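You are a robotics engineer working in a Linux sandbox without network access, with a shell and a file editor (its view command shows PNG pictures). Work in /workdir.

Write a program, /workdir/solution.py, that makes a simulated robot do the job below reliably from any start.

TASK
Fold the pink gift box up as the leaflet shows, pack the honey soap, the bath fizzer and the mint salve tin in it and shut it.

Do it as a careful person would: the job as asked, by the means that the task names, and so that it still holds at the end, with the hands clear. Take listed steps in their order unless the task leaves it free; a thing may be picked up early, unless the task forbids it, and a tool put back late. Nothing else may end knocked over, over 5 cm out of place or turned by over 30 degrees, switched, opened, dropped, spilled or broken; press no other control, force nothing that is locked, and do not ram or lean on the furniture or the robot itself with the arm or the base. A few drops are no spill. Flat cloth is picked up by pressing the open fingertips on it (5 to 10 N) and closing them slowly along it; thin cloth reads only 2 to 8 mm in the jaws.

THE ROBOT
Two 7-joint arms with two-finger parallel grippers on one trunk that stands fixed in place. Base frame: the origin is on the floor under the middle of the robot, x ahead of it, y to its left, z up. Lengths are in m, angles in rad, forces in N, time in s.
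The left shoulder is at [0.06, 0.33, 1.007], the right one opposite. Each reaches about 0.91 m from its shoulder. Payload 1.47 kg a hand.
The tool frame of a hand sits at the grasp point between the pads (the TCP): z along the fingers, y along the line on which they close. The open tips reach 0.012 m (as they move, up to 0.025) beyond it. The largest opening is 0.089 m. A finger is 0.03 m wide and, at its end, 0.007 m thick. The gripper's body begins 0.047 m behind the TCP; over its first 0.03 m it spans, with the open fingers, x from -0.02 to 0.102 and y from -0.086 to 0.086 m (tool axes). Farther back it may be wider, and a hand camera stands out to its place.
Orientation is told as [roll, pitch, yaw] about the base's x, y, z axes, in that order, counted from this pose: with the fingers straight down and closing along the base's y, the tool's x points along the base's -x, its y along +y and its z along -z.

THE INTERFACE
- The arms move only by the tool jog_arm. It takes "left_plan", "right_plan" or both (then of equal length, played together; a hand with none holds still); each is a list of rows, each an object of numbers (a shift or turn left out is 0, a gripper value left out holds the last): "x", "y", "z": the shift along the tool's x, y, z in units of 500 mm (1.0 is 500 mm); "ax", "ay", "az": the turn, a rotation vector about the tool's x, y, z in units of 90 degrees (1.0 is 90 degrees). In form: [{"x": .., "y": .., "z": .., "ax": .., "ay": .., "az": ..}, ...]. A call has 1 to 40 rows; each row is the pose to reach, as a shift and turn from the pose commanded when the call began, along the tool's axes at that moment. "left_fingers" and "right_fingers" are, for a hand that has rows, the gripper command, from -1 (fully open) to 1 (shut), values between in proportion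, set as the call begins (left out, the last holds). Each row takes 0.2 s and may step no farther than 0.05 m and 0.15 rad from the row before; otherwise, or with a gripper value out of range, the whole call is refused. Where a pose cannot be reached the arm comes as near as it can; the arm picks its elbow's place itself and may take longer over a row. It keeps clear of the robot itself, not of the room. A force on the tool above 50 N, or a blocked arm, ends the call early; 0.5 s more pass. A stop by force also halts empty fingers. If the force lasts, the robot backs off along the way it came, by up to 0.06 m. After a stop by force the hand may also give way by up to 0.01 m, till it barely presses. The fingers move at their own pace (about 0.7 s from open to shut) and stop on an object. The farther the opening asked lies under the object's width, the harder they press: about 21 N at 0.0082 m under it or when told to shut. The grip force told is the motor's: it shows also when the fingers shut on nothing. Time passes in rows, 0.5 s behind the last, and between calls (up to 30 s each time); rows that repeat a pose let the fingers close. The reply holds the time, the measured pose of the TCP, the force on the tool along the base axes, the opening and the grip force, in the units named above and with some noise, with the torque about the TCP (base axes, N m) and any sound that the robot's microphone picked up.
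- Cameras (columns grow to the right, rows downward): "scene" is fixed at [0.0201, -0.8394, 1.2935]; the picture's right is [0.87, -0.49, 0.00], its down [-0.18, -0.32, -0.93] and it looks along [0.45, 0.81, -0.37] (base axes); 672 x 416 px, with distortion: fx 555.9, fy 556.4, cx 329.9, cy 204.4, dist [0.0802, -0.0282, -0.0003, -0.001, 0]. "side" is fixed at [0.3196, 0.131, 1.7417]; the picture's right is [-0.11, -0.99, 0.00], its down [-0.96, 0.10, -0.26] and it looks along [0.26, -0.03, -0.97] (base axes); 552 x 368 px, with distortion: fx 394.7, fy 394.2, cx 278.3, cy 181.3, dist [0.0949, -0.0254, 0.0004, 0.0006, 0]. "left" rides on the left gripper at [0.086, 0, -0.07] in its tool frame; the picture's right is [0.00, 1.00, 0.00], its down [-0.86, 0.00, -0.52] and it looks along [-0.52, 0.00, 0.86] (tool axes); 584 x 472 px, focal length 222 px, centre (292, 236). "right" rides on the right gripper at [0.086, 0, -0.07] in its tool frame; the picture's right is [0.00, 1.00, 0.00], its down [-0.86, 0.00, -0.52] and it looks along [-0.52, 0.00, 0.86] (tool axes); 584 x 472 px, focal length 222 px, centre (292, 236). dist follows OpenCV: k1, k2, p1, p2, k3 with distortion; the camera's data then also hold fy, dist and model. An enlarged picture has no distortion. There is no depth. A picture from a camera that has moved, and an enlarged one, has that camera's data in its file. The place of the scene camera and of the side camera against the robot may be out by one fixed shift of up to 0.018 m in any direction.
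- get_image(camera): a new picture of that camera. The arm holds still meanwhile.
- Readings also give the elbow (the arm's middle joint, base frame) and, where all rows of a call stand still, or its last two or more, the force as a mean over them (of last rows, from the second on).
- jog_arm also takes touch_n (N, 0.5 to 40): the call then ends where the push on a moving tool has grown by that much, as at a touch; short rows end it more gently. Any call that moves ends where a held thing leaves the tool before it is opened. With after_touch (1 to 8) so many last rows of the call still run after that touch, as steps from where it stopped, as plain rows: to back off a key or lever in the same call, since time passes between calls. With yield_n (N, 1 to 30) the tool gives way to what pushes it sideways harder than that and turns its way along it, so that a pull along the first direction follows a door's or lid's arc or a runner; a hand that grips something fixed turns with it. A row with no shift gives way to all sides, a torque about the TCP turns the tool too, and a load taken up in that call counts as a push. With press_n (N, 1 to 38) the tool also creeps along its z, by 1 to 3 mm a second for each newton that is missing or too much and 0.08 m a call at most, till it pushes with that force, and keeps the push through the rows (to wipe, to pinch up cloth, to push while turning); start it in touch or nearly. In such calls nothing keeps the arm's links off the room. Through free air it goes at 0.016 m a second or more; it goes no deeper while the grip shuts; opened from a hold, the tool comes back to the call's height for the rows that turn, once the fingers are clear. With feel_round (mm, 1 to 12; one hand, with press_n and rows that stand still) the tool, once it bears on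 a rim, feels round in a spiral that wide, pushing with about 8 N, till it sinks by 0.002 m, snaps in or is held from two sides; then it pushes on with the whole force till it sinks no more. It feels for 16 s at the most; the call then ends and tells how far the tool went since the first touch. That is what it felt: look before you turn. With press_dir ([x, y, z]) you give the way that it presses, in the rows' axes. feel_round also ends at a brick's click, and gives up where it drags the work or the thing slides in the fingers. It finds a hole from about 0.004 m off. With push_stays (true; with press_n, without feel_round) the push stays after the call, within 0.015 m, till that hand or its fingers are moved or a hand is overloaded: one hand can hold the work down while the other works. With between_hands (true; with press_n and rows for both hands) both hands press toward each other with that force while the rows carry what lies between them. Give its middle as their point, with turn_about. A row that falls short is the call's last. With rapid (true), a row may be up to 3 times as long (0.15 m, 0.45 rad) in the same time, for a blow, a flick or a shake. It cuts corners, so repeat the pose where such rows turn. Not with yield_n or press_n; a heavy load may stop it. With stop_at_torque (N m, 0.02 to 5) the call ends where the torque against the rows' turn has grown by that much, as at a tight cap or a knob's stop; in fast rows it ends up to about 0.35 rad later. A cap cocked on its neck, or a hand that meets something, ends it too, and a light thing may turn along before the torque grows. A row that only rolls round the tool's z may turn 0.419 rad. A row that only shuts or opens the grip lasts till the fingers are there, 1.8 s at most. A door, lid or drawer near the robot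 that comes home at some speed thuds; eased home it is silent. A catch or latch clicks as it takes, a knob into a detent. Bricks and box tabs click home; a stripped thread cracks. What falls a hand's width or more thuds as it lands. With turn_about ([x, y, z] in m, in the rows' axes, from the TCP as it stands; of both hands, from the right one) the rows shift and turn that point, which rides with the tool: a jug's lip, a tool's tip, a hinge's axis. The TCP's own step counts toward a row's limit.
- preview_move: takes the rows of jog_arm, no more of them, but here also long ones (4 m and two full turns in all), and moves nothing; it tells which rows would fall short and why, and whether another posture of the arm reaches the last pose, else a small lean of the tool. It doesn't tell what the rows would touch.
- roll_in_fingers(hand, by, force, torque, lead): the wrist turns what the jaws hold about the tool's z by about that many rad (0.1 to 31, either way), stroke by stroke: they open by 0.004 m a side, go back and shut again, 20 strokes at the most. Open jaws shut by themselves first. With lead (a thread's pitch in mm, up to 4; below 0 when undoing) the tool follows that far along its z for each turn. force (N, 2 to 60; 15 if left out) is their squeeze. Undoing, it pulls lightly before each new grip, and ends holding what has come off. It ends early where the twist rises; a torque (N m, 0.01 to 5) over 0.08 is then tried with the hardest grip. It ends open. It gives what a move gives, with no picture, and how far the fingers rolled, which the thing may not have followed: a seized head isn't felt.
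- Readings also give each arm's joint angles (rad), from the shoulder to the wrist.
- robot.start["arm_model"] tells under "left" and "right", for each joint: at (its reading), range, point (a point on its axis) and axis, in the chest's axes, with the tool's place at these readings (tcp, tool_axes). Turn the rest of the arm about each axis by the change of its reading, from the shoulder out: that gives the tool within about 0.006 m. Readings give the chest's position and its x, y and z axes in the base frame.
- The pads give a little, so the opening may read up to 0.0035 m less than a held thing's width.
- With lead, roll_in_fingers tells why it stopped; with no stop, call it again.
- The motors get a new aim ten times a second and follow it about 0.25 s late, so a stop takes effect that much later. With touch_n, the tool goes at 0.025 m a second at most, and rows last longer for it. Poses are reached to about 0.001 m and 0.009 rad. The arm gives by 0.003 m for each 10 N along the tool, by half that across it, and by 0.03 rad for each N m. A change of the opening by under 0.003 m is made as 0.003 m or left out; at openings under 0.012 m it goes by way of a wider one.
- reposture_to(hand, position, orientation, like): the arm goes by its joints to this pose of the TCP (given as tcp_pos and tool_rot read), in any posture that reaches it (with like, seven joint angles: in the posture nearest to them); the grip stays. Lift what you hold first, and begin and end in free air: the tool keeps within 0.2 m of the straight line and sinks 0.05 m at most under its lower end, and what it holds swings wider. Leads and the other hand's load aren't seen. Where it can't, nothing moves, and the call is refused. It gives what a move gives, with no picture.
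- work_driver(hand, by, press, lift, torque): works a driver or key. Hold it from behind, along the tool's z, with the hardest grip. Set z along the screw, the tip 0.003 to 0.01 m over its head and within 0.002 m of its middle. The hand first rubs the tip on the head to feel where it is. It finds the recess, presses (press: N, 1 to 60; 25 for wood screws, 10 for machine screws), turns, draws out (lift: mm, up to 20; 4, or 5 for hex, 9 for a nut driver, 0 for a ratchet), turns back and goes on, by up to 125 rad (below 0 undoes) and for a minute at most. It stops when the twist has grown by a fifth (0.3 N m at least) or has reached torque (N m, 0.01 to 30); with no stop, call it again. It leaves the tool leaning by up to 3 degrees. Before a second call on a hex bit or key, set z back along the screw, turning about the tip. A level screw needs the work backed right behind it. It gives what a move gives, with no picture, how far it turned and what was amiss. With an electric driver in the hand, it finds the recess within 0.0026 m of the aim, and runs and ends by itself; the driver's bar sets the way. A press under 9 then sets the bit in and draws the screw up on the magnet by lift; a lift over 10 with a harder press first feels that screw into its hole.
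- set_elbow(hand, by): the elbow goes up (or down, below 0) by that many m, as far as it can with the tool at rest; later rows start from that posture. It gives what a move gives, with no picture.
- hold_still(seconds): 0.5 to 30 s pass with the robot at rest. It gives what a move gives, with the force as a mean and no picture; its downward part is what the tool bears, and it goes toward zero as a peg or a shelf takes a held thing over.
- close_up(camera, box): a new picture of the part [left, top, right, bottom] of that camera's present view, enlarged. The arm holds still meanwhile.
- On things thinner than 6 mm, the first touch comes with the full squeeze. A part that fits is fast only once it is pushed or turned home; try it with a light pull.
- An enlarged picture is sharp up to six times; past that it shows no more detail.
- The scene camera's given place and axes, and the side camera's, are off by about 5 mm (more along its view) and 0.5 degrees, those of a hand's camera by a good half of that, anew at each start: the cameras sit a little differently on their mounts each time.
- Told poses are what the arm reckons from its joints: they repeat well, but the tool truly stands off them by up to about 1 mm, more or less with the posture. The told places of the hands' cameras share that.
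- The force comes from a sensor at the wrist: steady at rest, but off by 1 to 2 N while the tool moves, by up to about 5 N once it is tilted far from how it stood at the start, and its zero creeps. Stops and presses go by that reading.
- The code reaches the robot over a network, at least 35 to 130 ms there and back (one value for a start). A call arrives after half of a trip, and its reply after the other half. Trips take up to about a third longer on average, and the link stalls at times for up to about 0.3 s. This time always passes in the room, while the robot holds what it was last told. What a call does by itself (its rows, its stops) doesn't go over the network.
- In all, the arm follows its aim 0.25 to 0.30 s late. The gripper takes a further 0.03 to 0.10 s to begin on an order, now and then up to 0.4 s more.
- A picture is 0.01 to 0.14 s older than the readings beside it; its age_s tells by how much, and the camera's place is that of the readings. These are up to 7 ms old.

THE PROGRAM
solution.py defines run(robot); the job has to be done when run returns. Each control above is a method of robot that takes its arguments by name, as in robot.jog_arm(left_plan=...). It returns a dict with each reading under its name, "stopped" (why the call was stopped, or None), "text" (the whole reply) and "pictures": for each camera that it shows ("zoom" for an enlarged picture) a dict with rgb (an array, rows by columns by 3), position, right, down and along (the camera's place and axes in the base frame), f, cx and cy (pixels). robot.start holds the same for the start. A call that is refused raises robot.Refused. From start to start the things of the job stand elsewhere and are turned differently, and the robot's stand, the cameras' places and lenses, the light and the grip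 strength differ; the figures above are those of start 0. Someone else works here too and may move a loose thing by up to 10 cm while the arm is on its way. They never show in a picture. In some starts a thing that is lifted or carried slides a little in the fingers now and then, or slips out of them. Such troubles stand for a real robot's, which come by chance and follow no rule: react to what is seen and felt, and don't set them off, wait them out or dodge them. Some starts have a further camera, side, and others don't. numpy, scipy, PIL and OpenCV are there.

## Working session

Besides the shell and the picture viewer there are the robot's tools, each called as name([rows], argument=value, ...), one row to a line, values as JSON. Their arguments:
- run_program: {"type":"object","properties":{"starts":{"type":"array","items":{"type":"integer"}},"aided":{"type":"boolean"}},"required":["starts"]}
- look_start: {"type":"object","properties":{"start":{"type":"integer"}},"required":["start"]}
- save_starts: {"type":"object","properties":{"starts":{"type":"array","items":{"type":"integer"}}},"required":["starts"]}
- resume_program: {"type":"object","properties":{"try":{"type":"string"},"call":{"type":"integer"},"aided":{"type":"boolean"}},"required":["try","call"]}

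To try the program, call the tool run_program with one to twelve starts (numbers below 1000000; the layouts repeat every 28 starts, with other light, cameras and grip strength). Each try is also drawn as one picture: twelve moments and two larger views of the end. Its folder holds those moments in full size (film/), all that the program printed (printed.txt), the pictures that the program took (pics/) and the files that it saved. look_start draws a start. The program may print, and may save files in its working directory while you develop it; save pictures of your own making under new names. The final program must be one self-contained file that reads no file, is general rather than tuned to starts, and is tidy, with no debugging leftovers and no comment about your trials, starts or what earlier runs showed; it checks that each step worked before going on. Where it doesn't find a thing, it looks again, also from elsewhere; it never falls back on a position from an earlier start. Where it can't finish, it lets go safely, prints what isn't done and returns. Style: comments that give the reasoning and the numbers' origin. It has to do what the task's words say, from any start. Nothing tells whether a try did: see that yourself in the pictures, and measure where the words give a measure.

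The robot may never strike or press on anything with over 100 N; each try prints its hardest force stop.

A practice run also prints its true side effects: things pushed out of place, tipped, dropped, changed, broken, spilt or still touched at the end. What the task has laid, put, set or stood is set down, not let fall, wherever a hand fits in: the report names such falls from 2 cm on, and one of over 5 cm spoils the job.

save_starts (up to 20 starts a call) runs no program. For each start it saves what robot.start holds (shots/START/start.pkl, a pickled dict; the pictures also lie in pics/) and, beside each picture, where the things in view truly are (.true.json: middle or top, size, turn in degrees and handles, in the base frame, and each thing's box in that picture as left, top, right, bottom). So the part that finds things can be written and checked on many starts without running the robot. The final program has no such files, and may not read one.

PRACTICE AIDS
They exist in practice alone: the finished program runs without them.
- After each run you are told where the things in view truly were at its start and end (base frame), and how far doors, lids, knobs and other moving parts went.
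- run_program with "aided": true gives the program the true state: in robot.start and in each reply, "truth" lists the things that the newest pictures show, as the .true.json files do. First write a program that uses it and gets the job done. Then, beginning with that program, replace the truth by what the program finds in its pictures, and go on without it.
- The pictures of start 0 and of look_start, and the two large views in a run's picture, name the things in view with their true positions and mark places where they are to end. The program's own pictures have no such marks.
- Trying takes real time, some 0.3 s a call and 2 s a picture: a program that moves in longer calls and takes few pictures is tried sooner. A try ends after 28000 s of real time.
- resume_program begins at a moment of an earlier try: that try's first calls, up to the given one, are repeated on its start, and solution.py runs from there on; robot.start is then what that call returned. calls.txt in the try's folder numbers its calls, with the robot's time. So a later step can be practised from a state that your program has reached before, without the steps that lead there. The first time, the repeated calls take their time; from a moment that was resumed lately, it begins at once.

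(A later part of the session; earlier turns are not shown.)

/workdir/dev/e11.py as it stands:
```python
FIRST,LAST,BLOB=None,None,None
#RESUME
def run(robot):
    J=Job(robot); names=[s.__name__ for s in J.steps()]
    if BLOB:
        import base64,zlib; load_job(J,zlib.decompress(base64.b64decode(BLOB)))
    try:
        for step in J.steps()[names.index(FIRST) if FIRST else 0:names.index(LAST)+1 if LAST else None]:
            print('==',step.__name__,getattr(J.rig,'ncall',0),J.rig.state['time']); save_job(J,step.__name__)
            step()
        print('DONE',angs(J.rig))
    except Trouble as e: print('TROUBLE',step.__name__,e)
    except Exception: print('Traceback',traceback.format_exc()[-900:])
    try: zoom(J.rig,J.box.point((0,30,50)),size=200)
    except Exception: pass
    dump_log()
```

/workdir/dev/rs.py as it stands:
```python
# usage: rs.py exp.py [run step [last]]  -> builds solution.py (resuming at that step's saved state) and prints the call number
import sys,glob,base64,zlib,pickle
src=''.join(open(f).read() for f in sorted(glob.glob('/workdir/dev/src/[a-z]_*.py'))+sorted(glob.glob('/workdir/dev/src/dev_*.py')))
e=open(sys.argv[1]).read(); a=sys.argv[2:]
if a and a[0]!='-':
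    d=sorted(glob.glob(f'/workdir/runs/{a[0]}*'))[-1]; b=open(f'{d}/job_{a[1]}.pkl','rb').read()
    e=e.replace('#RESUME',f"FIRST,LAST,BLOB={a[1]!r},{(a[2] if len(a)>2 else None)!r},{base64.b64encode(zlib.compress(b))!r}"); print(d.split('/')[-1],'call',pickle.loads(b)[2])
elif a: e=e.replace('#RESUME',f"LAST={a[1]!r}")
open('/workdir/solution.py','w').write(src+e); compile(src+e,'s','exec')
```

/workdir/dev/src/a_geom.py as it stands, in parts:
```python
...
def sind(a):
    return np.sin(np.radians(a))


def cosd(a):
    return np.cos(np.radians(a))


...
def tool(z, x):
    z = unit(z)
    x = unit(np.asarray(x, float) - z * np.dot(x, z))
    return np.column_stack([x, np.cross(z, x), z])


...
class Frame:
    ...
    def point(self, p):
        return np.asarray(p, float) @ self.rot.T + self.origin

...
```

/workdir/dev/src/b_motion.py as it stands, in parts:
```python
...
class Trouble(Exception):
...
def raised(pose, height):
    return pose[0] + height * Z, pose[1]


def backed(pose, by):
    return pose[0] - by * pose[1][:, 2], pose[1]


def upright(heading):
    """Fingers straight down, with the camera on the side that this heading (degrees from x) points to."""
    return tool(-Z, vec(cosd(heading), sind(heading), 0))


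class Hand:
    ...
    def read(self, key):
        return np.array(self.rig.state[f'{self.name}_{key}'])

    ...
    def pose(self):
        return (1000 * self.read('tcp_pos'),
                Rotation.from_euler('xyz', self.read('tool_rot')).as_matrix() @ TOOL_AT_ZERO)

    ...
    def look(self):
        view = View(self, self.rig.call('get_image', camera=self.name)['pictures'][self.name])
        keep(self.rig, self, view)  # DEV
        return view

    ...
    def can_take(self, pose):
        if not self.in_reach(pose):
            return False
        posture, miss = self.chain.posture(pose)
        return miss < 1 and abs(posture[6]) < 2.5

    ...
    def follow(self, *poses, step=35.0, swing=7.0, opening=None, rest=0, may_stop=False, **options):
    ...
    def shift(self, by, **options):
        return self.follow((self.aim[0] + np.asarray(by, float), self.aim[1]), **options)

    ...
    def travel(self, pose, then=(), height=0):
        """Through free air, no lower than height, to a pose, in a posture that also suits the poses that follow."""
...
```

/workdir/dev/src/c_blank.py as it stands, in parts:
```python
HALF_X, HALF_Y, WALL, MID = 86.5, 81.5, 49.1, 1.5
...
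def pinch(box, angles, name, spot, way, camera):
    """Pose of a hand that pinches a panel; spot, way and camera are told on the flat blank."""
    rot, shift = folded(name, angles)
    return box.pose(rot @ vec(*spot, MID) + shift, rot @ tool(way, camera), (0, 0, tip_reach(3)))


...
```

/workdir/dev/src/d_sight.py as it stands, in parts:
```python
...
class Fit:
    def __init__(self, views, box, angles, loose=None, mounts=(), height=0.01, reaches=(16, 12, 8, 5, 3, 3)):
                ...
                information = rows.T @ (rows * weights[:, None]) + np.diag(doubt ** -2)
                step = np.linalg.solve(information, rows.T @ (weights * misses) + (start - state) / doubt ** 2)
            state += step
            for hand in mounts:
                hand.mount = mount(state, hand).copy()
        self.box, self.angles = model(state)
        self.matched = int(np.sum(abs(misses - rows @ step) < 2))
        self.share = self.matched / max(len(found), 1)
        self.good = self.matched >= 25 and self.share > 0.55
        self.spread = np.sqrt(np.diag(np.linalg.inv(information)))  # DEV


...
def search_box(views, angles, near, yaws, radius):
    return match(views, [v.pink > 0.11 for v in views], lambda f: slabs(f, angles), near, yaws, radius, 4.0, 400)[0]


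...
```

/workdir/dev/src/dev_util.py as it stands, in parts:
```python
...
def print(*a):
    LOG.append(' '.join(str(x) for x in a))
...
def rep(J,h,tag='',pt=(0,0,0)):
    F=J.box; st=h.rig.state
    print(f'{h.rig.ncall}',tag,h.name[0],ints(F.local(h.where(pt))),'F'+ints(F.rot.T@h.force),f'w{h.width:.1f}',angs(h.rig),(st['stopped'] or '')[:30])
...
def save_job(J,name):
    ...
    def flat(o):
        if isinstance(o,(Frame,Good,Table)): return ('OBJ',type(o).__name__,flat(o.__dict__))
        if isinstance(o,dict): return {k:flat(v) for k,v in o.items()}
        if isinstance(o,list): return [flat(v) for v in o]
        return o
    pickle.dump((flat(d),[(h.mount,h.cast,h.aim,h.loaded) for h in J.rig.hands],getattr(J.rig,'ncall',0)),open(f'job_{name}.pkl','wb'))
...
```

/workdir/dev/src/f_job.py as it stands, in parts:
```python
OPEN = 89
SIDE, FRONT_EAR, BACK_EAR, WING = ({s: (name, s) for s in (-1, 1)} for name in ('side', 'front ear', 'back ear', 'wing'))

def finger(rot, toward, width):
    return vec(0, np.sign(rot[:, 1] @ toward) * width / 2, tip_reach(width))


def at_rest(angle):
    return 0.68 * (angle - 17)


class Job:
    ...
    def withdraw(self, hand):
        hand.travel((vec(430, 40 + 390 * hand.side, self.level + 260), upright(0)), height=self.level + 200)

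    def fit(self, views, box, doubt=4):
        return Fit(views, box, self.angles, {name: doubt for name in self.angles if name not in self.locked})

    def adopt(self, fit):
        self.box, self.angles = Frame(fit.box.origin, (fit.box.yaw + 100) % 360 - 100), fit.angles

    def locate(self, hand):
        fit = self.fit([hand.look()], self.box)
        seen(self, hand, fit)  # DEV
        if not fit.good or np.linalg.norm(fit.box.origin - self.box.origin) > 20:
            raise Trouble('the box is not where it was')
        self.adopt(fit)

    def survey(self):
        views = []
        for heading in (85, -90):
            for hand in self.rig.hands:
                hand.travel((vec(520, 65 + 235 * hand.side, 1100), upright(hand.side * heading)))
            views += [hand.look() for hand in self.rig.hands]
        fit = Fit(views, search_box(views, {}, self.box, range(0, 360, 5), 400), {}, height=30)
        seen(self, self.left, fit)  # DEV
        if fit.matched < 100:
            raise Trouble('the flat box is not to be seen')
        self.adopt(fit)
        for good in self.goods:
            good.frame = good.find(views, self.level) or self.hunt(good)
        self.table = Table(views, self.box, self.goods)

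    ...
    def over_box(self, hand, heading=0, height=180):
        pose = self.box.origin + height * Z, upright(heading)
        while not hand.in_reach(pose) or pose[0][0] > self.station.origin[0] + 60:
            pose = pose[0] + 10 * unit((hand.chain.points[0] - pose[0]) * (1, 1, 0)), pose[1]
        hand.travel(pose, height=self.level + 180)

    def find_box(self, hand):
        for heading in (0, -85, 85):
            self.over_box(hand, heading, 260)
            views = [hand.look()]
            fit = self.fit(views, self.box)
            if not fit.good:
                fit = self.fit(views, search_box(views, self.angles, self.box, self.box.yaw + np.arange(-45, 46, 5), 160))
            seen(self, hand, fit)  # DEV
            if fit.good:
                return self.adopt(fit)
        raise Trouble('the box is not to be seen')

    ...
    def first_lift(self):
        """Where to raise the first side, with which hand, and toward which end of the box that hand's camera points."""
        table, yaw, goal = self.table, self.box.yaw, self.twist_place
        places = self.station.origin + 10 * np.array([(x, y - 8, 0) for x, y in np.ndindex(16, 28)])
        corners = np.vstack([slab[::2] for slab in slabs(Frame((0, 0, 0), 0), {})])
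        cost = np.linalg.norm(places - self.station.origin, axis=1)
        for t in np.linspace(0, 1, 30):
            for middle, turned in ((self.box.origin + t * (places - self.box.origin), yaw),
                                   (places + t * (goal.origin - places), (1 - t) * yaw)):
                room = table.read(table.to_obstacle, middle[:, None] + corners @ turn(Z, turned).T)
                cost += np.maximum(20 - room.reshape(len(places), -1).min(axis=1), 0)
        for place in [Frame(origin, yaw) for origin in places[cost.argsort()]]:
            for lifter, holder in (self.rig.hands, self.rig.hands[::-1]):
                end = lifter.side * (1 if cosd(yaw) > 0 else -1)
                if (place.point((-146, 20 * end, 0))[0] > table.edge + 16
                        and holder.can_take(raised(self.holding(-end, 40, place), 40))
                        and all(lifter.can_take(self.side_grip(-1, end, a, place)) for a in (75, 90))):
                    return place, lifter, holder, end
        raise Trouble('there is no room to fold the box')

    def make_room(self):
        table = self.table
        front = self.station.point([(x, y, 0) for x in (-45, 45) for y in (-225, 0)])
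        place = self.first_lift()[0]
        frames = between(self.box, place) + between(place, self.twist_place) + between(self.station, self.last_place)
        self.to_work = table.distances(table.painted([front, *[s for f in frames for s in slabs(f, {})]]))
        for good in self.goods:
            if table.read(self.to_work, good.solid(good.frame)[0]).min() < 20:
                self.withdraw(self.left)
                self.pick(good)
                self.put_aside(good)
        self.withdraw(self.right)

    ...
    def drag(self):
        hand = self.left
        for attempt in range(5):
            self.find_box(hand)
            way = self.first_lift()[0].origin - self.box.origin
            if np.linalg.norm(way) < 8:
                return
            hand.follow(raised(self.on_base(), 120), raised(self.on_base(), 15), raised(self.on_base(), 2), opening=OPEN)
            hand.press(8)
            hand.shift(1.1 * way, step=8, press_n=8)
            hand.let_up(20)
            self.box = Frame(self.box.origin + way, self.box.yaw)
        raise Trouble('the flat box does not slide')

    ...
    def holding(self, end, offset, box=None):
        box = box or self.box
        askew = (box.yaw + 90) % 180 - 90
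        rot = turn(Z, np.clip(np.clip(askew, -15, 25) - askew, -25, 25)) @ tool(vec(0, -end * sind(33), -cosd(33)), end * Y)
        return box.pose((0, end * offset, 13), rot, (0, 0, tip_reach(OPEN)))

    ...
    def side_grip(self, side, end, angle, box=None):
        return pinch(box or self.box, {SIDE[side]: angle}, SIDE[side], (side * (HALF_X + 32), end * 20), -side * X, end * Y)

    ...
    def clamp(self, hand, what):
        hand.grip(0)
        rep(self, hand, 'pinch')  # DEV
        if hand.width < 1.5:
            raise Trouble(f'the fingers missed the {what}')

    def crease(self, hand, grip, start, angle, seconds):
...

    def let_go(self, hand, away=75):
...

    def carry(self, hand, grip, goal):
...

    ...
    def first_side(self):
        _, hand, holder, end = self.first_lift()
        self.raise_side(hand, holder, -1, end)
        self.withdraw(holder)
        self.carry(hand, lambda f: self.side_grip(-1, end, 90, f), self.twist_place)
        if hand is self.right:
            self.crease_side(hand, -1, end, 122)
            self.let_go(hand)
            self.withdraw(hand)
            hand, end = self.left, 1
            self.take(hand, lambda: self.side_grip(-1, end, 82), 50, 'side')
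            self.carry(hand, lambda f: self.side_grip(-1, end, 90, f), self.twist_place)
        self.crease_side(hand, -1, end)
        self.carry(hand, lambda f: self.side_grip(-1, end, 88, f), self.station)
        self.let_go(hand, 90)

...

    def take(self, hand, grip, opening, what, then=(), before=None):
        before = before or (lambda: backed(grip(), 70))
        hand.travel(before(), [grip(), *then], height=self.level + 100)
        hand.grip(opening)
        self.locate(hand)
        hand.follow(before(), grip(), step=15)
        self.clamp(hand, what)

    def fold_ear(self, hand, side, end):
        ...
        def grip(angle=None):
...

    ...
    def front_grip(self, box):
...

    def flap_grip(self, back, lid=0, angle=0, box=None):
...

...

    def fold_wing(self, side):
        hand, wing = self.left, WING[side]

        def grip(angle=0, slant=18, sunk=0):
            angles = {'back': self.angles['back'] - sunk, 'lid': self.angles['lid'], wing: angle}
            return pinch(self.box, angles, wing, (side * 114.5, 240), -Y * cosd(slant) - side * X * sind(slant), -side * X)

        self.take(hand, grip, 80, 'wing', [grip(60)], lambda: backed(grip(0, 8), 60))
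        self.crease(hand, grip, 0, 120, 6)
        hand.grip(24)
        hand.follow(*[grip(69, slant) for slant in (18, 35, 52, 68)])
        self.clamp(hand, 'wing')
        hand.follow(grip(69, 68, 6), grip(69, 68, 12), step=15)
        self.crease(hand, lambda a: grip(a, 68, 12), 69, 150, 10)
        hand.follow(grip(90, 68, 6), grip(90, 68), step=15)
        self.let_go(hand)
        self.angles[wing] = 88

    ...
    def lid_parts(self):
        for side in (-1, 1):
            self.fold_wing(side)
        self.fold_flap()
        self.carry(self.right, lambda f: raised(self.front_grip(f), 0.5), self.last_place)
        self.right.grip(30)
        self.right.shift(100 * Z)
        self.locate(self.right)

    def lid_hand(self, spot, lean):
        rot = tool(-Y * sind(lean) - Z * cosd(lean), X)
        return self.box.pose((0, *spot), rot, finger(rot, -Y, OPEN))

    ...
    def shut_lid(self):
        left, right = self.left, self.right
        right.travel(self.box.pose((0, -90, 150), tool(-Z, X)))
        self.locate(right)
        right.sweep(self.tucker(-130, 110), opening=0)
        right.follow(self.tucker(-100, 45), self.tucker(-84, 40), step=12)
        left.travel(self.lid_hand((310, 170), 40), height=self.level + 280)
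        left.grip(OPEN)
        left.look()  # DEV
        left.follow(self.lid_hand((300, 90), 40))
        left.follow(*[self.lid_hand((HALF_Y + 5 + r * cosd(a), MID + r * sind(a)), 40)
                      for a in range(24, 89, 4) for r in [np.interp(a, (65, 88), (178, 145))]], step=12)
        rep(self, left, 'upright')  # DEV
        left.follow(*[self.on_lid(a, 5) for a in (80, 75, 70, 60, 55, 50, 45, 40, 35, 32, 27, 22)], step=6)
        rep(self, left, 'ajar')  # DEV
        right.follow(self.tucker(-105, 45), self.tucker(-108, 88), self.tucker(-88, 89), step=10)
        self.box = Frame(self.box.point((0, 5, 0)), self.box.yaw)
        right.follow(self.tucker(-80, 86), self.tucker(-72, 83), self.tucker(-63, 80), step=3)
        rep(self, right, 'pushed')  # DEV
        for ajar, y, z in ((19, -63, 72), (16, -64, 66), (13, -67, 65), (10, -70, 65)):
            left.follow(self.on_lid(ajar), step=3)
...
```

```bash
cd /workdir && python3 - <<'E'
p='dev/src/d_sight.py'; s=open(p).read()
s=s.replace('''        self.good = self.matched >= 25''','''        self.score = 2 * self.matched - len(found)
        self.good = self.matched >= 25''')
open(p,'w').write(s)
p='dev/src/f_job.py'; s=open(p).read()
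a=s.index("    def fit(self, views, box, doubt=4):"); b=s.index("    def adopt(")
s=s[:a]+'''    def fit(self, view, box, unsure=()):
        """Fit the box to a view; for each crease in unsure, other angles than the expected one are tried too."""
        loose = {name: 8 if name in unsure else 4 for name in self.angles if name not in self.locked}
        best = Fit([view], box, self.angles, loose)
        for name in unsure:
            for angle in LIKELY_ANGLES[name if isinstance(name, str) else name[0]]:
                fit = Fit([view], box, {**self.angles, **{n: best.angles[n] for n in unsure}, name: angle}, loose)
                best = fit if fit.score > best.score + 6 else best
        return best

'''+s[b:]
s=s.replace('''    def locate(self, hand):
        fit = self.fit([hand.look()], self.box)''','''    def locate(self, hand, *unsure):
        fit = self.fit(hand.look(), self.box, unsure)''')
s=s.replace('''            fit = self.fit(views, self.box)
            if not fit.good:
                fit = self.fit(views, search_box(''','''            fit = self.fit(views[0], self.box)
            if not fit.good:
                fit = self.fit(views[0], search_box(''')
s=s.replace('''

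def finger(rot''','''LIKELY_ANGLES = {'back': (12, 19, 26, 33, 40, 47), 'wing': (0, 45, 70, 88), 'flap': (0, 25, 48, 70)}


def finger(rot''')
s=s.replace('''    def take(self, hand, grip, opening, what, then=(), before=None):
        before = before or (lambda: backed(grip(), 70))
        hand.travel(before(), [grip(), *then], height=self.level + 100)
        hand.grip(opening)
        self.locate(hand)
        hand.follow(before(), grip(), step=15)
        self.clamp(hand, what)
''','''    def take(self, hand, grip, opening, what, then=()):
        hand.travel(backed(grip(), 70), [grip(), *then], height=self.level + 100)
        hand.grip(opening)
        self.locate(hand)
        hand.follow(backed(grip(), 70), grip(), step=15)
        self.clamp(hand, what)
''')
s=s.replace("if hand.width < 1.5:\n            raise Trouble(f'the fingers missed the {what}')","if not 1.5 < hand.width < 12:\n            raise Trouble(f'the fingers missed the {what}')")
a=s.index("    def fold_wing(self, side):"); b=s.index("        self.carry(self.right, lambda f: raised(self.front_grip(f), 0.5), self.last_place)")
s=s[:a]+'''    def view_lid(self, *unsure):
        self.left.travel(self.box.pose((-20, 190, 280), upright(0)), height=self.level + 240)
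        self.locate(self.left, 'back', *unsure)

    def crease_on_lid(self, name, grip, opening, back, angle, before=None):
        """Pinch a part of the raised lid, lower the lid to back and crease the part."""
        hand, start, hung = self.left, self.angles[name], self.angles['back']
        back = min(back, hung)
        before = before or backed(grip(hung, start), 60)
        hand.travel(before, [grip(hung, start), grip(back, (start + angle) / 2)], height=self.level + 240)
        hand.grip(opening)
        hand.follow(grip(hung, start), step=15)
        self.clamp(hand, 'lid')
        hand.follow(*[grip(b, start) for b in np.linspace(hung, back, 4)[1:]], step=15)
        self.crease(hand, lambda a: grip(back, a), start, angle, 10 if angle > 130 else 6)
        self.let_go(hand)
        self.angles.update({name: at_rest(angle), 'back': min(back + 2, hung)})
        self.view_lid(name)

    def wing_grip(self, side, slant):
        way = -Y * cosd(slant) - side * X * sind(slant)
        return lambda back, angle: pinch(self.box, {**self.angles, 'back': back, WING[side]: angle}, WING[side],
                                         (side * 114.5, 240), way, -side * X)

    def lid_parts(self):
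        self.angles.update({name: self.angles.get(name, 0) for name in ('flap', *WING.values())})
        self.view_lid()
        for side in (1, -1):
            if self.angles[WING[side]] < 40:
                before = backed(self.wing_grip(side, 8)(self.angles['back'], self.angles[WING[side]]), 60)
                self.crease_on_lid(WING[side], self.wing_grip(side, 18), 60, 90, 120, before)
        for side in (-1, 1) * 2:
            if self.angles[WING[side]] < 82:
                self.crease_on_lid(WING[side], self.wing_grip(side, 68), 40, 25, 150)
        for attempt in range(2):
            if self.angles['flap'] < 60:
                self.crease_on_lid('flap', lambda back, angle: self.flap_grip(back, self.angles['lid'], angle), 60, 20, 122)
'''+s[b:]
s=s.replace('''    def lid_hand(self, spot, lean):
        rot = tool(-Y * sind(lean) - Z * cosd(lean), X)
        return self.box.pose((0, *spot), rot, finger(rot, -Y, OPEN))''','''    def lid_hand(self, spot, lean, width=OPEN):
        rot = tool(-Y * sind(lean) - Z * cosd(lean), X)
        return self.box.pose((0, *spot), rot, finger(rot, -Y, width))''')
a=s.index("        left.travel(self.lid_hand((310, 170), 40), height=self.level + 280)"); b=s.index("        rep(self, left, 'upright')")
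s=s[:a]+'''        left.travel(self.lid_hand((325, 150), 40, 0), height=self.level + 240)
        left.follow(self.lid_hand((325, 25), 40, 0), opening=0)
        for width, angles in ((0, range(8, 33, 4)), (OPEN, range(48, 89, 4))):
            left.grip(width)
            left.follow(*[self.lid_hand((HALF_Y + 5 + r * cosd(a), MID + r * sind(a)), 40, width)
                          for a in angles for r in [np.interp(a, (32, 65, 88), (185, 178, 145))]], step=12)
            rep(self, left, 'arc')  # DEV
'''+s[b:]
s=s.replace('''        for hand in self.rig.hands:
            self.withdraw(hand)

    def calibrate_both''','''        self.withdraw(right)
        self.over_box(left, 0, 220)
        self.locate(left)
        self.withdraw(left)

    def calibrate_both''')
open(p,'w').write(s)
E
python3 dev/rs.py dev/e11.py 046 back_wall
```

```text
046_start8 call 282
```

resume_program(try="046_start8", call=282, aided=true)

```text
start 8: the program ran to its end; ended at 706 s after 54 calls; force stops 0; side effects: gift box front is still touched; gift box inner is still touched; picture: runs/048_start8/film.png
truly, at the start (base frame, m): pink gift box middle [0.537, 0.123, 0.741], turned 12.0 degrees; honey soap middle [0.546, -0.166, 0.75], turned -160.0 degrees; pink gift box inside top [0.537, 0.124, 0.743], turned 12.0 degrees; bath fizzer middle [0.775, -0.144, 0.75], turned -23.0 degrees; mint salve tin middle [0.762, -0.037, 0.749], turned -95.0 degrees; pink gift box left side middle [0.428, 0.1, 0.741], turned to 0.0 degrees (shut 90.0, open 0.0); pink gift box left back ear middle [0.407, 0.203, 0.741], turned to 0.0 degrees (shut 90.0, open 0.0); pink gift box left front ear middle [0.45, -0.005, 0.741], turned to -0.0 degrees (shut 90.0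, open 0.0); pink gift box back wall middle [0.515, 0.227, 0.741], turned to -0.0 degrees (shut 90.0, open 0.0); pink gift box left lid wing middle [0.395, 0.308, 0.741], turned to 0.0 degrees (shut 90.0, open 0.0); pink gift box inner wall middle [0.57, -0.036, 0.741], turned to 0.0 degrees (shut 90.0, open 0.0); pink gift box wall top middle [0.564, -0.009, 0.741], turned to -0.0 degrees (shut 90.0, open 0.0); pink gift box front wall middle [0.559, 0.019, 0.741], turned to -0.0 degrees (shut 90.0, open 0.0); pink gift box lid middle [0.495, 0.325, 0.741], turned to 0.0 degrees (shut 90.0, open 0.0); pink gift box right side middle [0.646, 0.145, 0.741], turned to 0.0 degrees (shut 90.0, open 0.0); pink gift box right back ear middle [0.624, 0.249, 0.741], turned to 0.0 degrees (shut 90.0, open 0.0)
truly, at the end (base frame, m): pink gift box middle [0.516, 0.1, 0.742], turned 0.0 degrees; honey soap middle [0.544, -0.201, 0.75], turned -135.0 degrees; pink gift box inside top [0.516, 0.102, 0.743], turned 0.0 degrees; bath fizzer middle [0.775, -0.144, 0.75], turned -23.0 degrees; mint salve tin middle [0.762, -0.037, 0.749], turned -95.0 degrees; pink gift box wall top middle [0.516, 0.022, 0.791], turned to 89.1 degrees (shut 90.0, open 0.0); pink gift box inner wall middle [0.516, 0.025, 0.767], turned to 91.5 degrees (shut 90.0, open 0.0); pink gift box front wall middle [0.516, 0.018, 0.767], turned to 89.6 degrees (shut 90.0, open 0.0); pink gift box right front ear middle [0.574, 0.021, 0.767], turned to 89.6 degrees (shut 90.0, open 0.0); pink gift box left lid wing middle [0.428, 0.279, 0.828], turned to 69.3 degrees (shut 90.0, open 0.0); pink gift box left side middle [0.429, 0.1, 0.766], turned to 89.2 degrees (shut 90.0, open 0.0); pink gift box right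 side middle [0.603, 0.1, 0.767], turned to 89.2 degrees (shut 90.0, open 0.0); pink gift box left back ear middle [0.457, 0.18, 0.766], turned to 86.6 degrees (shut 90.0, open 0.0); pink gift box right back ear middle [0.576, 0.179, 0.766], turned to 87.6 degrees (shut 90.0, open 0.0); pink gift box lid flap middle [0.517, 0.365, 0.866], turned to -0.2 degrees (shut 90.0, open 0.0); pink gift box back wall middle [0.517, 0.202, 0.755], turned to 34.7 degrees (shut 90.0, open 0.0)
truly, parts that move: pink gift box left side turns from 90 (shut) to 0 (open) degrees: 0 at the start, 0 to 89.2 on the way, 89.2 at the end; pink gift box left back ear turns from 90 (shut) to 0 (open) degrees: 0 at the start, 0 to 89 on the way, 86.6 at the end; pink gift box left front ear turns from 90 (shut) to 0 (open) degrees: -0 at the start, -0 to -0 on the way, -0 at the end; pink gift box back wall turns from 90 (shut) to 0 (open) degrees: -0 at the start, -1.9 to 82.2 on the way, 34.7 at the end; pink gift box left lid wing turns from 90 (shut) to 0 (open) degrees: 0 at the start, 0 to 119.3 on the way, 69.3 at the end; pink gift box inner wall turns from 90 (shut) to 0 (open) degrees: 0 at the start, 0 to 91.7 on the way, 91.5 at the end; pink gift box wall top turns from 90 (shut) to 0 (open) degrees: -0 at the start, -0 to 89.2 on the way, 89.1 at the end; pink gift box front wall turns from 90 (shut) to 0 (open) degrees: -0 at the start, -0 to 90.3 on the way, 89.6 at the end
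TROUBLE lid_parts the left hand was stopped (out of reach)
```

```bash
cd /workdir; cut -c1-260 runs/048_start8/log.txt
```

```text
== back_wall 282 586.9
286 see1 r 124 0.81 err -0.5,0.6,-0.3 
288 pinch r -1,-78,45 F-1,-0,-0 w9.6 RS=89 LS=89 RFE=90 RBE=88 LBE=87 FW=90 WT=89 IW=92 box=519,110,742,-1,0 
289 carried r -1,-77,46 F-0,-0,-0 w9.6  box=515,101,742,0,0 
290 tipped r -1,-90,45 F-0,-1,-0 w9.6 BW=-2 box=515,97,762,0,14 
296 pinch l 0,313,96 F1,0,2 w2.9  box=516,97,762,0,14 
298 raised l 0,12,281 F0,1,-1 w2.9 LBE=89 BW=82 LID=9 FL=-2 box=516,96,764,0,16 
301 free l -0,210,332 F1,-0,0 w23.9 LBE=87 BW=39 LID=0 FL=-0 box=516,97,762,0,14 
302 level r -0,-78,45 F-0,-1,-0 w9.6 BW=37 box=516,100,742,0,0 
== lid_parts 302 635.2
304 see3 l 228 0.85 err 2.0,-1.6,0.2 
309 pinch l 122,229,107 F1,-0,2 w2.9  
312 twisted l 62,210,135 F0,-1,1 w3.1 RW=119 
315 free l 104,254,195 F1,-0,1 w23.9 LID=-1 RW=69 
318 see4 l 233 0.84 err 2.1,0.9,0.2 
323 pinch l -122,229,107 F1,-0,2 w2.9  
326 twisted l -62,209,135 F0,-1,0 w3.1 LID=0 LW=119 
329 free l -104,254,197 F1,-0,1 w23.9 LW=69 
332 see5 l 234 0.85 err 2.0,-2.5,0.4 BW~32(35) LW~45(69)
STOP time: 705.5
left_tcp_pos: [0.3592, 0.2995, 0.9202]
left_tool_rot: [0.667, 0.259, -1.85]
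left_contact_force: [0.1, 0.2, -0.4]
left_moment: [0.01, -0.04, -0.04]
left_width: 0.0239
left_grasp_force: 0.0
left_joint angles: [0.927, -1.698, -0.974, 3.161, -1.567, 1.295, 2.194]
left_elbow: [-0.0819, 0.5911 [ 0.9 -1.7 -1.   3.2 -1.6  1.3  2.2]
TROUBLE lid_parts the left hand was stopped (out of reach)
```

```bash
cd /workdir && python3 - <<'E'
p='dev/src/f_job.py'; s=open(p).read()
s=s.replace('''    def view_lid(self, *unsure):
        self.left.travel(self.box.pose((-20, 190, 280), upright(0)), height=self.level + 240)
        self.locate(self.left, 'back', *unsure)
''','''    def view_lid(self, part):
        x = 82 * part[1] if part in WING.values() else 0
        self.left.travel(self.box.pose((x, 190, 280), upright(90)), height=self.level + 220)
        self.locate(self.left, 'back', part)
''').replace("grip(back, (start + angle) / 2)], height=self.level + 240)","grip(back, (start + angle) / 2)], height=self.level + 210)")
s=s.replace("        self.view_lid()\n","        self.view_lid('flap')\n").replace("if self.angles[WING[side]] < 40:","if self.angles[WING[side]] < 58:")
s=s.replace("loose = {name: 8 if name in unsure else 4 for name in self.angles if name not in self.locked}","loose = {name: 8 if name in unsure else 2 for name in self.angles if name not in self.locked}")
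open(p,'w').write(s)
E
python3 dev/rs.py dev/e11.py 048 lid_parts
```

```text
048_start8 call 302
```

resume_program(try="048_start8", call=302, aided=true)

```text
start 8: the program ran to its end; ended at 942 s after 157 calls; force stops 0; side effects: none; picture: runs/049_start8/film.png
truly, at the start (base frame, m): pink gift box middle [0.537, 0.123, 0.741], turned 12.0 degrees; honey soap middle [0.546, -0.166, 0.75], turned -160.0 degrees; pink gift box inside top [0.537, 0.124, 0.743], turned 12.0 degrees; bath fizzer middle [0.775, -0.144, 0.75], turned -23.0 degrees; mint salve tin middle [0.762, -0.037, 0.749], turned -95.0 degrees; pink gift box left side middle [0.428, 0.1, 0.741], turned to 0.0 degrees (shut 90.0, open 0.0); pink gift box left back ear middle [0.407, 0.203, 0.741], turned to 0.0 degrees (shut 90.0, open 0.0); pink gift box left front ear middle [0.45, -0.005, 0.741], turned to -0.0 degrees (shut 90.0, open 0.0); pink gift box back wall middle [0.515, 0.227, 0.741], turned to -0.0 degrees (shut 90.0, open 0.0); pink gift box left lid wing middle [0.395, 0.308, 0.741], turned to 0.0 degrees (shut 90.0, open 0.0); pink gift box inner wall middle [0.57, -0.036, 0.741], turned to 0.0 degrees (shut 90.0, open 0.0); pink gift box wall top middle [0.564, -0.009, 0.741], turned to -0.0 degrees (shut 90.0, open 0.0); pink gift box front wall middle [0.559, 0.019, 0.741], turned to -0.0 degrees (shut 90.0, open 0.0); pink gift box lid middle [0.495, 0.325, 0.741], turned to 0.0 degrees (shut 90.0, open 0.0); pink gift box right side middle [0.646, 0.145, 0.741], turned to 0.0 degrees (shut 90.0, open 0.0); pink gift box right back ear middle [0.624, 0.249, 0.741], turned to 0.0 degrees (shut 90.0, open 0.0)
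truly, at the end (base frame, m): pink gift box middle [0.516, 0.1, 0.741], turned 0.0 degrees; honey soap middle [0.479, 0.095, 0.753], turned -90.0 degrees; pink gift box inside top [0.516, 0.101, 0.743], turned 0.0 degrees; bath fizzer middle [0.551, 0.074, 0.753], turned 37.0 degrees; mint salve tin middle [0.55, 0.13, 0.753], turned -35.0 degrees; pink gift box back wall middle [0.517, 0.182, 0.766], turned to 87.8 degrees (shut 90.0, open 0.0); pink gift box right back ear middle [0.576, 0.178, 0.766], turned to 89.4 degrees (shut 90.0, open 0.0); pink gift box lid middle [0.516, 0.107, 0.791], turned to 91.8 degrees (shut 90.0, open 0.0); pink gift box left lid wing middle [0.434, 0.104, 0.772], turned to 88.6 degrees (shut 90.0, open 0.0); pink gift box left side middle [0.429, 0.1, 0.766], turned to 89.2 degrees (shut 90.0, open 0.0); pink gift box right lid wing middle [0.599, 0.103, 0.772], turned to 87.7 degrees (shut 90.0, open 0.0); pink gift box wall top middle [0.516, 0.021, 0.791], turned to 88.4 degrees (shut 90.0, open 0.0); pink gift box right side middle [0.603, 0.099, 0.766], turned to 89.2 degrees (shut 90.0, open 0.0); pink gift box front wall middle [0.516, 0.018, 0.766], turned to 89.4 degrees (shut 90.0, open 0.0); pink gift box inner wall middle [0.516, 0.025, 0.767], turned to 90.8 degrees (shut 90.0, open 0.0)
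truly, parts that move: pink gift box left side turns from 90 (shut) to 0 (open) degrees: 0 at the start, 0 to 89.2 on the way, 89.2 at the end; pink gift box left back ear turns from 90 (shut) to 0 (open) degrees: 0 at the start, 0 to 90 on the way, 89.4 at the end; pink gift box left front ear turns from 90 (shut) to 0 (open) degrees: -0 at the start, -0 to -0 on the way, -0 at the end; pink gift box back wall turns from 90 (shut) to 0 (open) degrees: -0 at the start, -1.9 to 90.5 on the way, 87.8 at the end; pink gift box left lid wing turns from 90 (shut) to 0 (open) degrees: 0 at the start, -0.1 to 148.8 on the way, 88.6 at the end; pink gift box inner wall turns from 90 (shut) to 0 (open) degrees: 0 at the start, 0 to 91.7 on the way, 90.8 at the end; pink gift box wall top turns from 90 (shut) to 0 (open) degrees: -0 at the start, -0 to 89.2 on the way, 88.4 at the end; pink gift box front wall turns from 90 (shut) to 0 (open) degrees: -0 at the start, -0 to 90.3 on the way, 89.4 at the end
DONE
```

```bash
cd /workdir; cut -c1-260 runs/049_start8/log.txt
```

```text
== lid_parts 302 635.2
304 see1 l 155 0.94 err 2.0,1.2,0.4 
309 pinch l 122,227,111 F1,0,2 w2.9 RS=89 LS=89 RFE=90 RBE=88 LBE=87 FW=90 WT=89 IW=92 box=516,100,742,0,0 
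312 twisted l 62,206,139 F1,2,3 w3.1 LID=2 RW=120 
315 free l 104,248,200 F1,-1,1 w23.9 LID=-0 RW=70 
318 see2 l 285 0.90 err 0.0,-1.0,0.0 
323 pinch l -122,230,106 F1,-0,1 w2.9  
326 twisted l -62,210,134 F1,-1,1 w3.1 LW=119 
329 free l -104,254,196 F1,-0,1 w23.9 LW=69 
332 see3 l 284 0.98 err 1.8,1.5,0.7 
337 pinch l -101,188,141 F0,0,-1 w3.1  
340 twisted l -35,223,95 F1,-3,1 w3.1 BW=24 LID=-2 LW=149 box=515,101,742,1,0 
343 free l -82,211,195 F1,0,-0 w23.9 LW=89 box=516,100,742,0,0 
346 see4 l 353 0.97 err 2.2,-0.0,0.4 
351 pinch l 100,210,121 F1,-1,0 w3.1  
354 twisted l 35,225,95 F1,3,3 w3.1 BW=21 LID=3 RW=146 box=516,99,742,0,0 
357 free l 82,211,194 F-0,-0,-0 w23.9 LID=-0 RW=87 box=516,100,742,0,0 
360 see5 l 316 0.95 err 0.6,-0.4,0.2 
365 pinch l 0,304,98 F1,-0,2 w2.9 LID=-2 FL=-2 
368 twisted l -1,242,92 F0,2,-1 w2.9 BW=19 LID=-0 FL=121 
371 free l -0,274,182 F1,-0,0 w23.9 LID=-2 FL=71 
374 see6 l 163 0.96 err 1.8,0.2,0.4 
375 carried r -0,-78,46 F-0,-0,-0 w9.6 BW=23 
378 see7 r 123 0.84 err -0.8,0.1,-0.2 
== pack 378 806.9
382 see8 honey 548,-197 h45 l0 1.04 err 4,4,-1
385 grasp r 34,-298,30 F1,-0,-0 w46.0  box=516,100,741,0,0 
391 down r -36,1,33 F0,0,-1 w46.0  stopped in row 6 (right hand):
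397 see9 mint  762,-37 h30 l15 1.18 err -0,0,0
400 grasp r 246,-137,30 F1,-0,-1 w46.3  
406 down r 35,30,33 F-0,-1,-0 w46.3  stopped in row 5 (right hand):
412 see10 bath  775,-144 h30 l15 1.16 err -0,0,0
415 grasp r 260,-244,30 F1,-1,-1 w48.9  
421 down r 35,-27,33 F-0,-1,-0 w48.9  stopped in row 6 (right hand):
== shut_lid 423 878.4
425 see11 r 154 0.84 err -0.4,-0.7,-0.3 
432 arc l -0,258,118 F1,-0,1 w0.0 BW=37 LID=-0 
434 arc l 1,134,127 F1,0,2 w88.9 RBE=89 LBE=89 BW=84 LID=7 box=516,99,741,0,0 
434 upright l 1,134,127 F1,0,2 w88.9  
435 ajar l 0,56,70 F0,1,2 w88.9 RBE=90 LBE=90 BW=90 LID=66 box=516,98,741,0,0 
437 pushed r -0,-88,89 F-0,-4,-0 w0.0 BW=88 LID=70 FL=114 box=516,97,741,0,0 
439 down 19 L[0.8 0.5 2.1] r 0,-87,80 F-1,-3,-0 w0.0 BW=85 LID=75 FL=112 box=516,98,741,0,0 
441 down 16 L[0.7 0.3 1.5] r 0,-88,75 F-1,-3,-1 w0.0 LID=78 box=516,99,741,0,0 
443 down 13 L[0.  0.4 3.4] r -0,-91,73 F-0,-3,-2 w0.0 LID=79 FL=107 
445 down 10 L[0.6 0.6 4. ] r -0,-94,73 F-1,-3,-2 w0.0 LID=81 FL=98 box=517,100,741,0,0 
447 home 6 l 0,44,63 F1,-1,2 w88.9 BW=87 LID=86 FL=92 box=516,100,741,0,0 
448 home 2 l 0,42,60 F0,0,2 w88.9 LID=90 FL=89 
449 home 0 l 0,41,59 F-0,-1,2 w88.9 LID=92 FL=88 
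452 up l 0,41,188 F0,-1,-0 w88.9  
456 see12 l 210 0.88 err -0.1,-0.1,0.9 
DONE 
```

View /workdir/runs/049_start8/film.png

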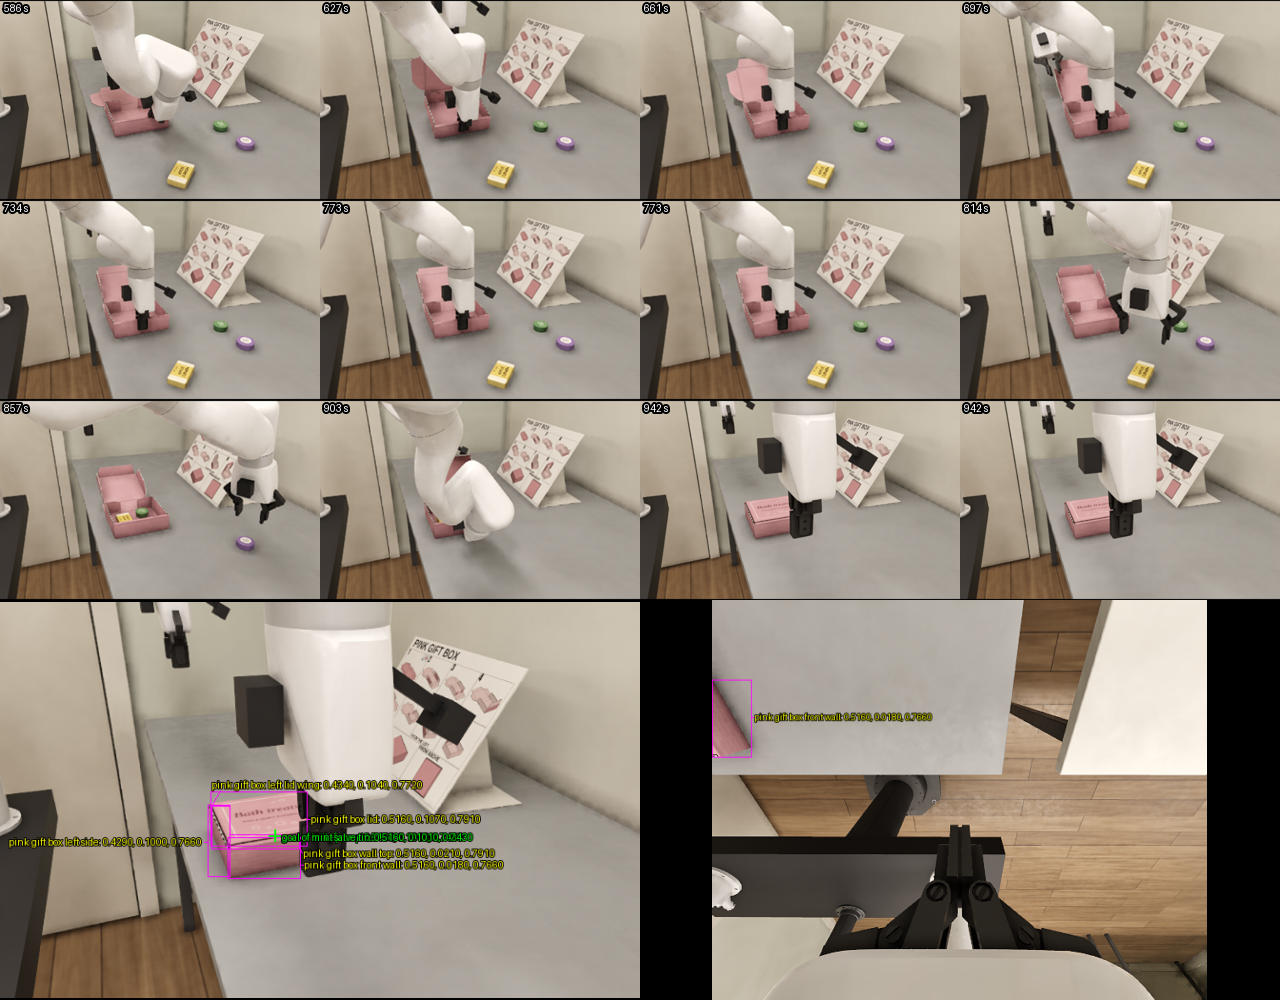

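```bash
cd /workdir && cp -r dev/src dev/bak/src_049; ls runs/049_start8/pics | tail -3
```

```text
516_scene.png
517_zoom.json
517_zoom.png
```

View /workdir/runs/049_start8/pics/517_zoom.png

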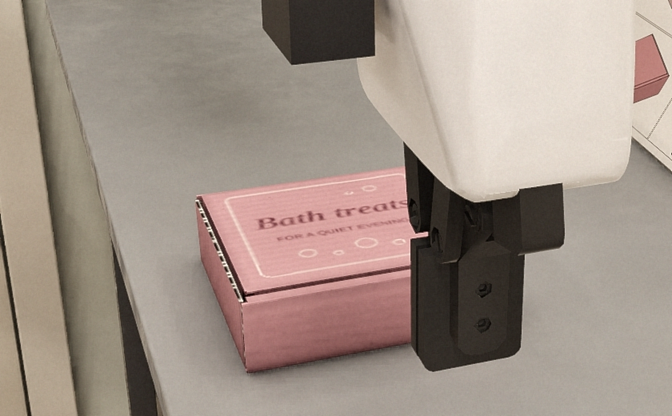

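```bash
cd /workdir && python3 - <<'E'
p='dev/src/f_job.py'; s=open(p).read()
a=s.index("        for place in [Frame(origin, yaw) for origin in places[cost.argsort()]]:"); b=s.index("        raise Trouble('there is no room to fold the box')")
s=s[:a]+'''        for choice in np.r_[cost, cost + 40].argsort():
            place = Frame(places[choice % len(places)], yaw)
            lifter, holder = self.rig.hands[::1 if choice < len(places) else -1]
            end = lifter.side * (1 if cosd(yaw) > 0 else -1)
            if (place.point((-146, 20 * end, 0))[0] > table.edge + 16
                    and holder.can_take(raised(self.holding(-end, 40, place), 40))
                    and all(lifter.can_take(self.side_grip(-1, end, a, place)) for a in (75, 90))):
                print('plan', place.origin, yaw, lifter.name, end)  # DEV
                return place, lifter.name, end
'''+s[b:]
s=s.replace("        place = self.first_lift()[0]\n","        self.plan = self.first_lift()\n        place = self.plan[0]\n")
s=s.replace("            way = self.first_lift()[0].origin - self.box.origin\n            if np.linalg.norm(way) < 8:","            way = self.plan[0].origin - self.box.origin\n            if np.linalg.norm(way) < 8:")
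s=s.replace("hand.shift(1.1 * way, step=8, press_n=8)","hand.shift(1.03 * way, step=8, press_n=8)")
s=s.replace("        _, hand, holder, end = self.first_lift()\n","        _, lifter, end = self.plan\n        hand, holder = self.rig.hands[::1 if lifter == 'left' else -1]\n")
s=s.replace("        self.let_go(hand)\n        self.angles[ear] = 87\n","        self.let_go(hand)\n        self.angles[ear] = 87\n        self.locate(hand, ear)\n")
s=s.replace("LIKELY_ANGLES = {","LIKELY_ANGLES = {'front ear': (-10, 30, 60, 75), 'back ear': (-10, 30, 60, 75), 'side': (0, 15, 45, 70, 88),\n                 ")
open(p,'w').write(s)
p='dev/src/dev_util.py'; s=open(p).read()
s=s.replace("if isinstance(o,list): return [flat(v) for v in o]","if isinstance(o,list): return [flat(v) for v in o]\n        if isinstance(o,tuple) and o and isinstance(o[0],Frame): return [flat(v) for v in o]")
open(p,'w').write(s)
E
python3 dev/rs.py dev/e11.py
```

```text
(no output)
```

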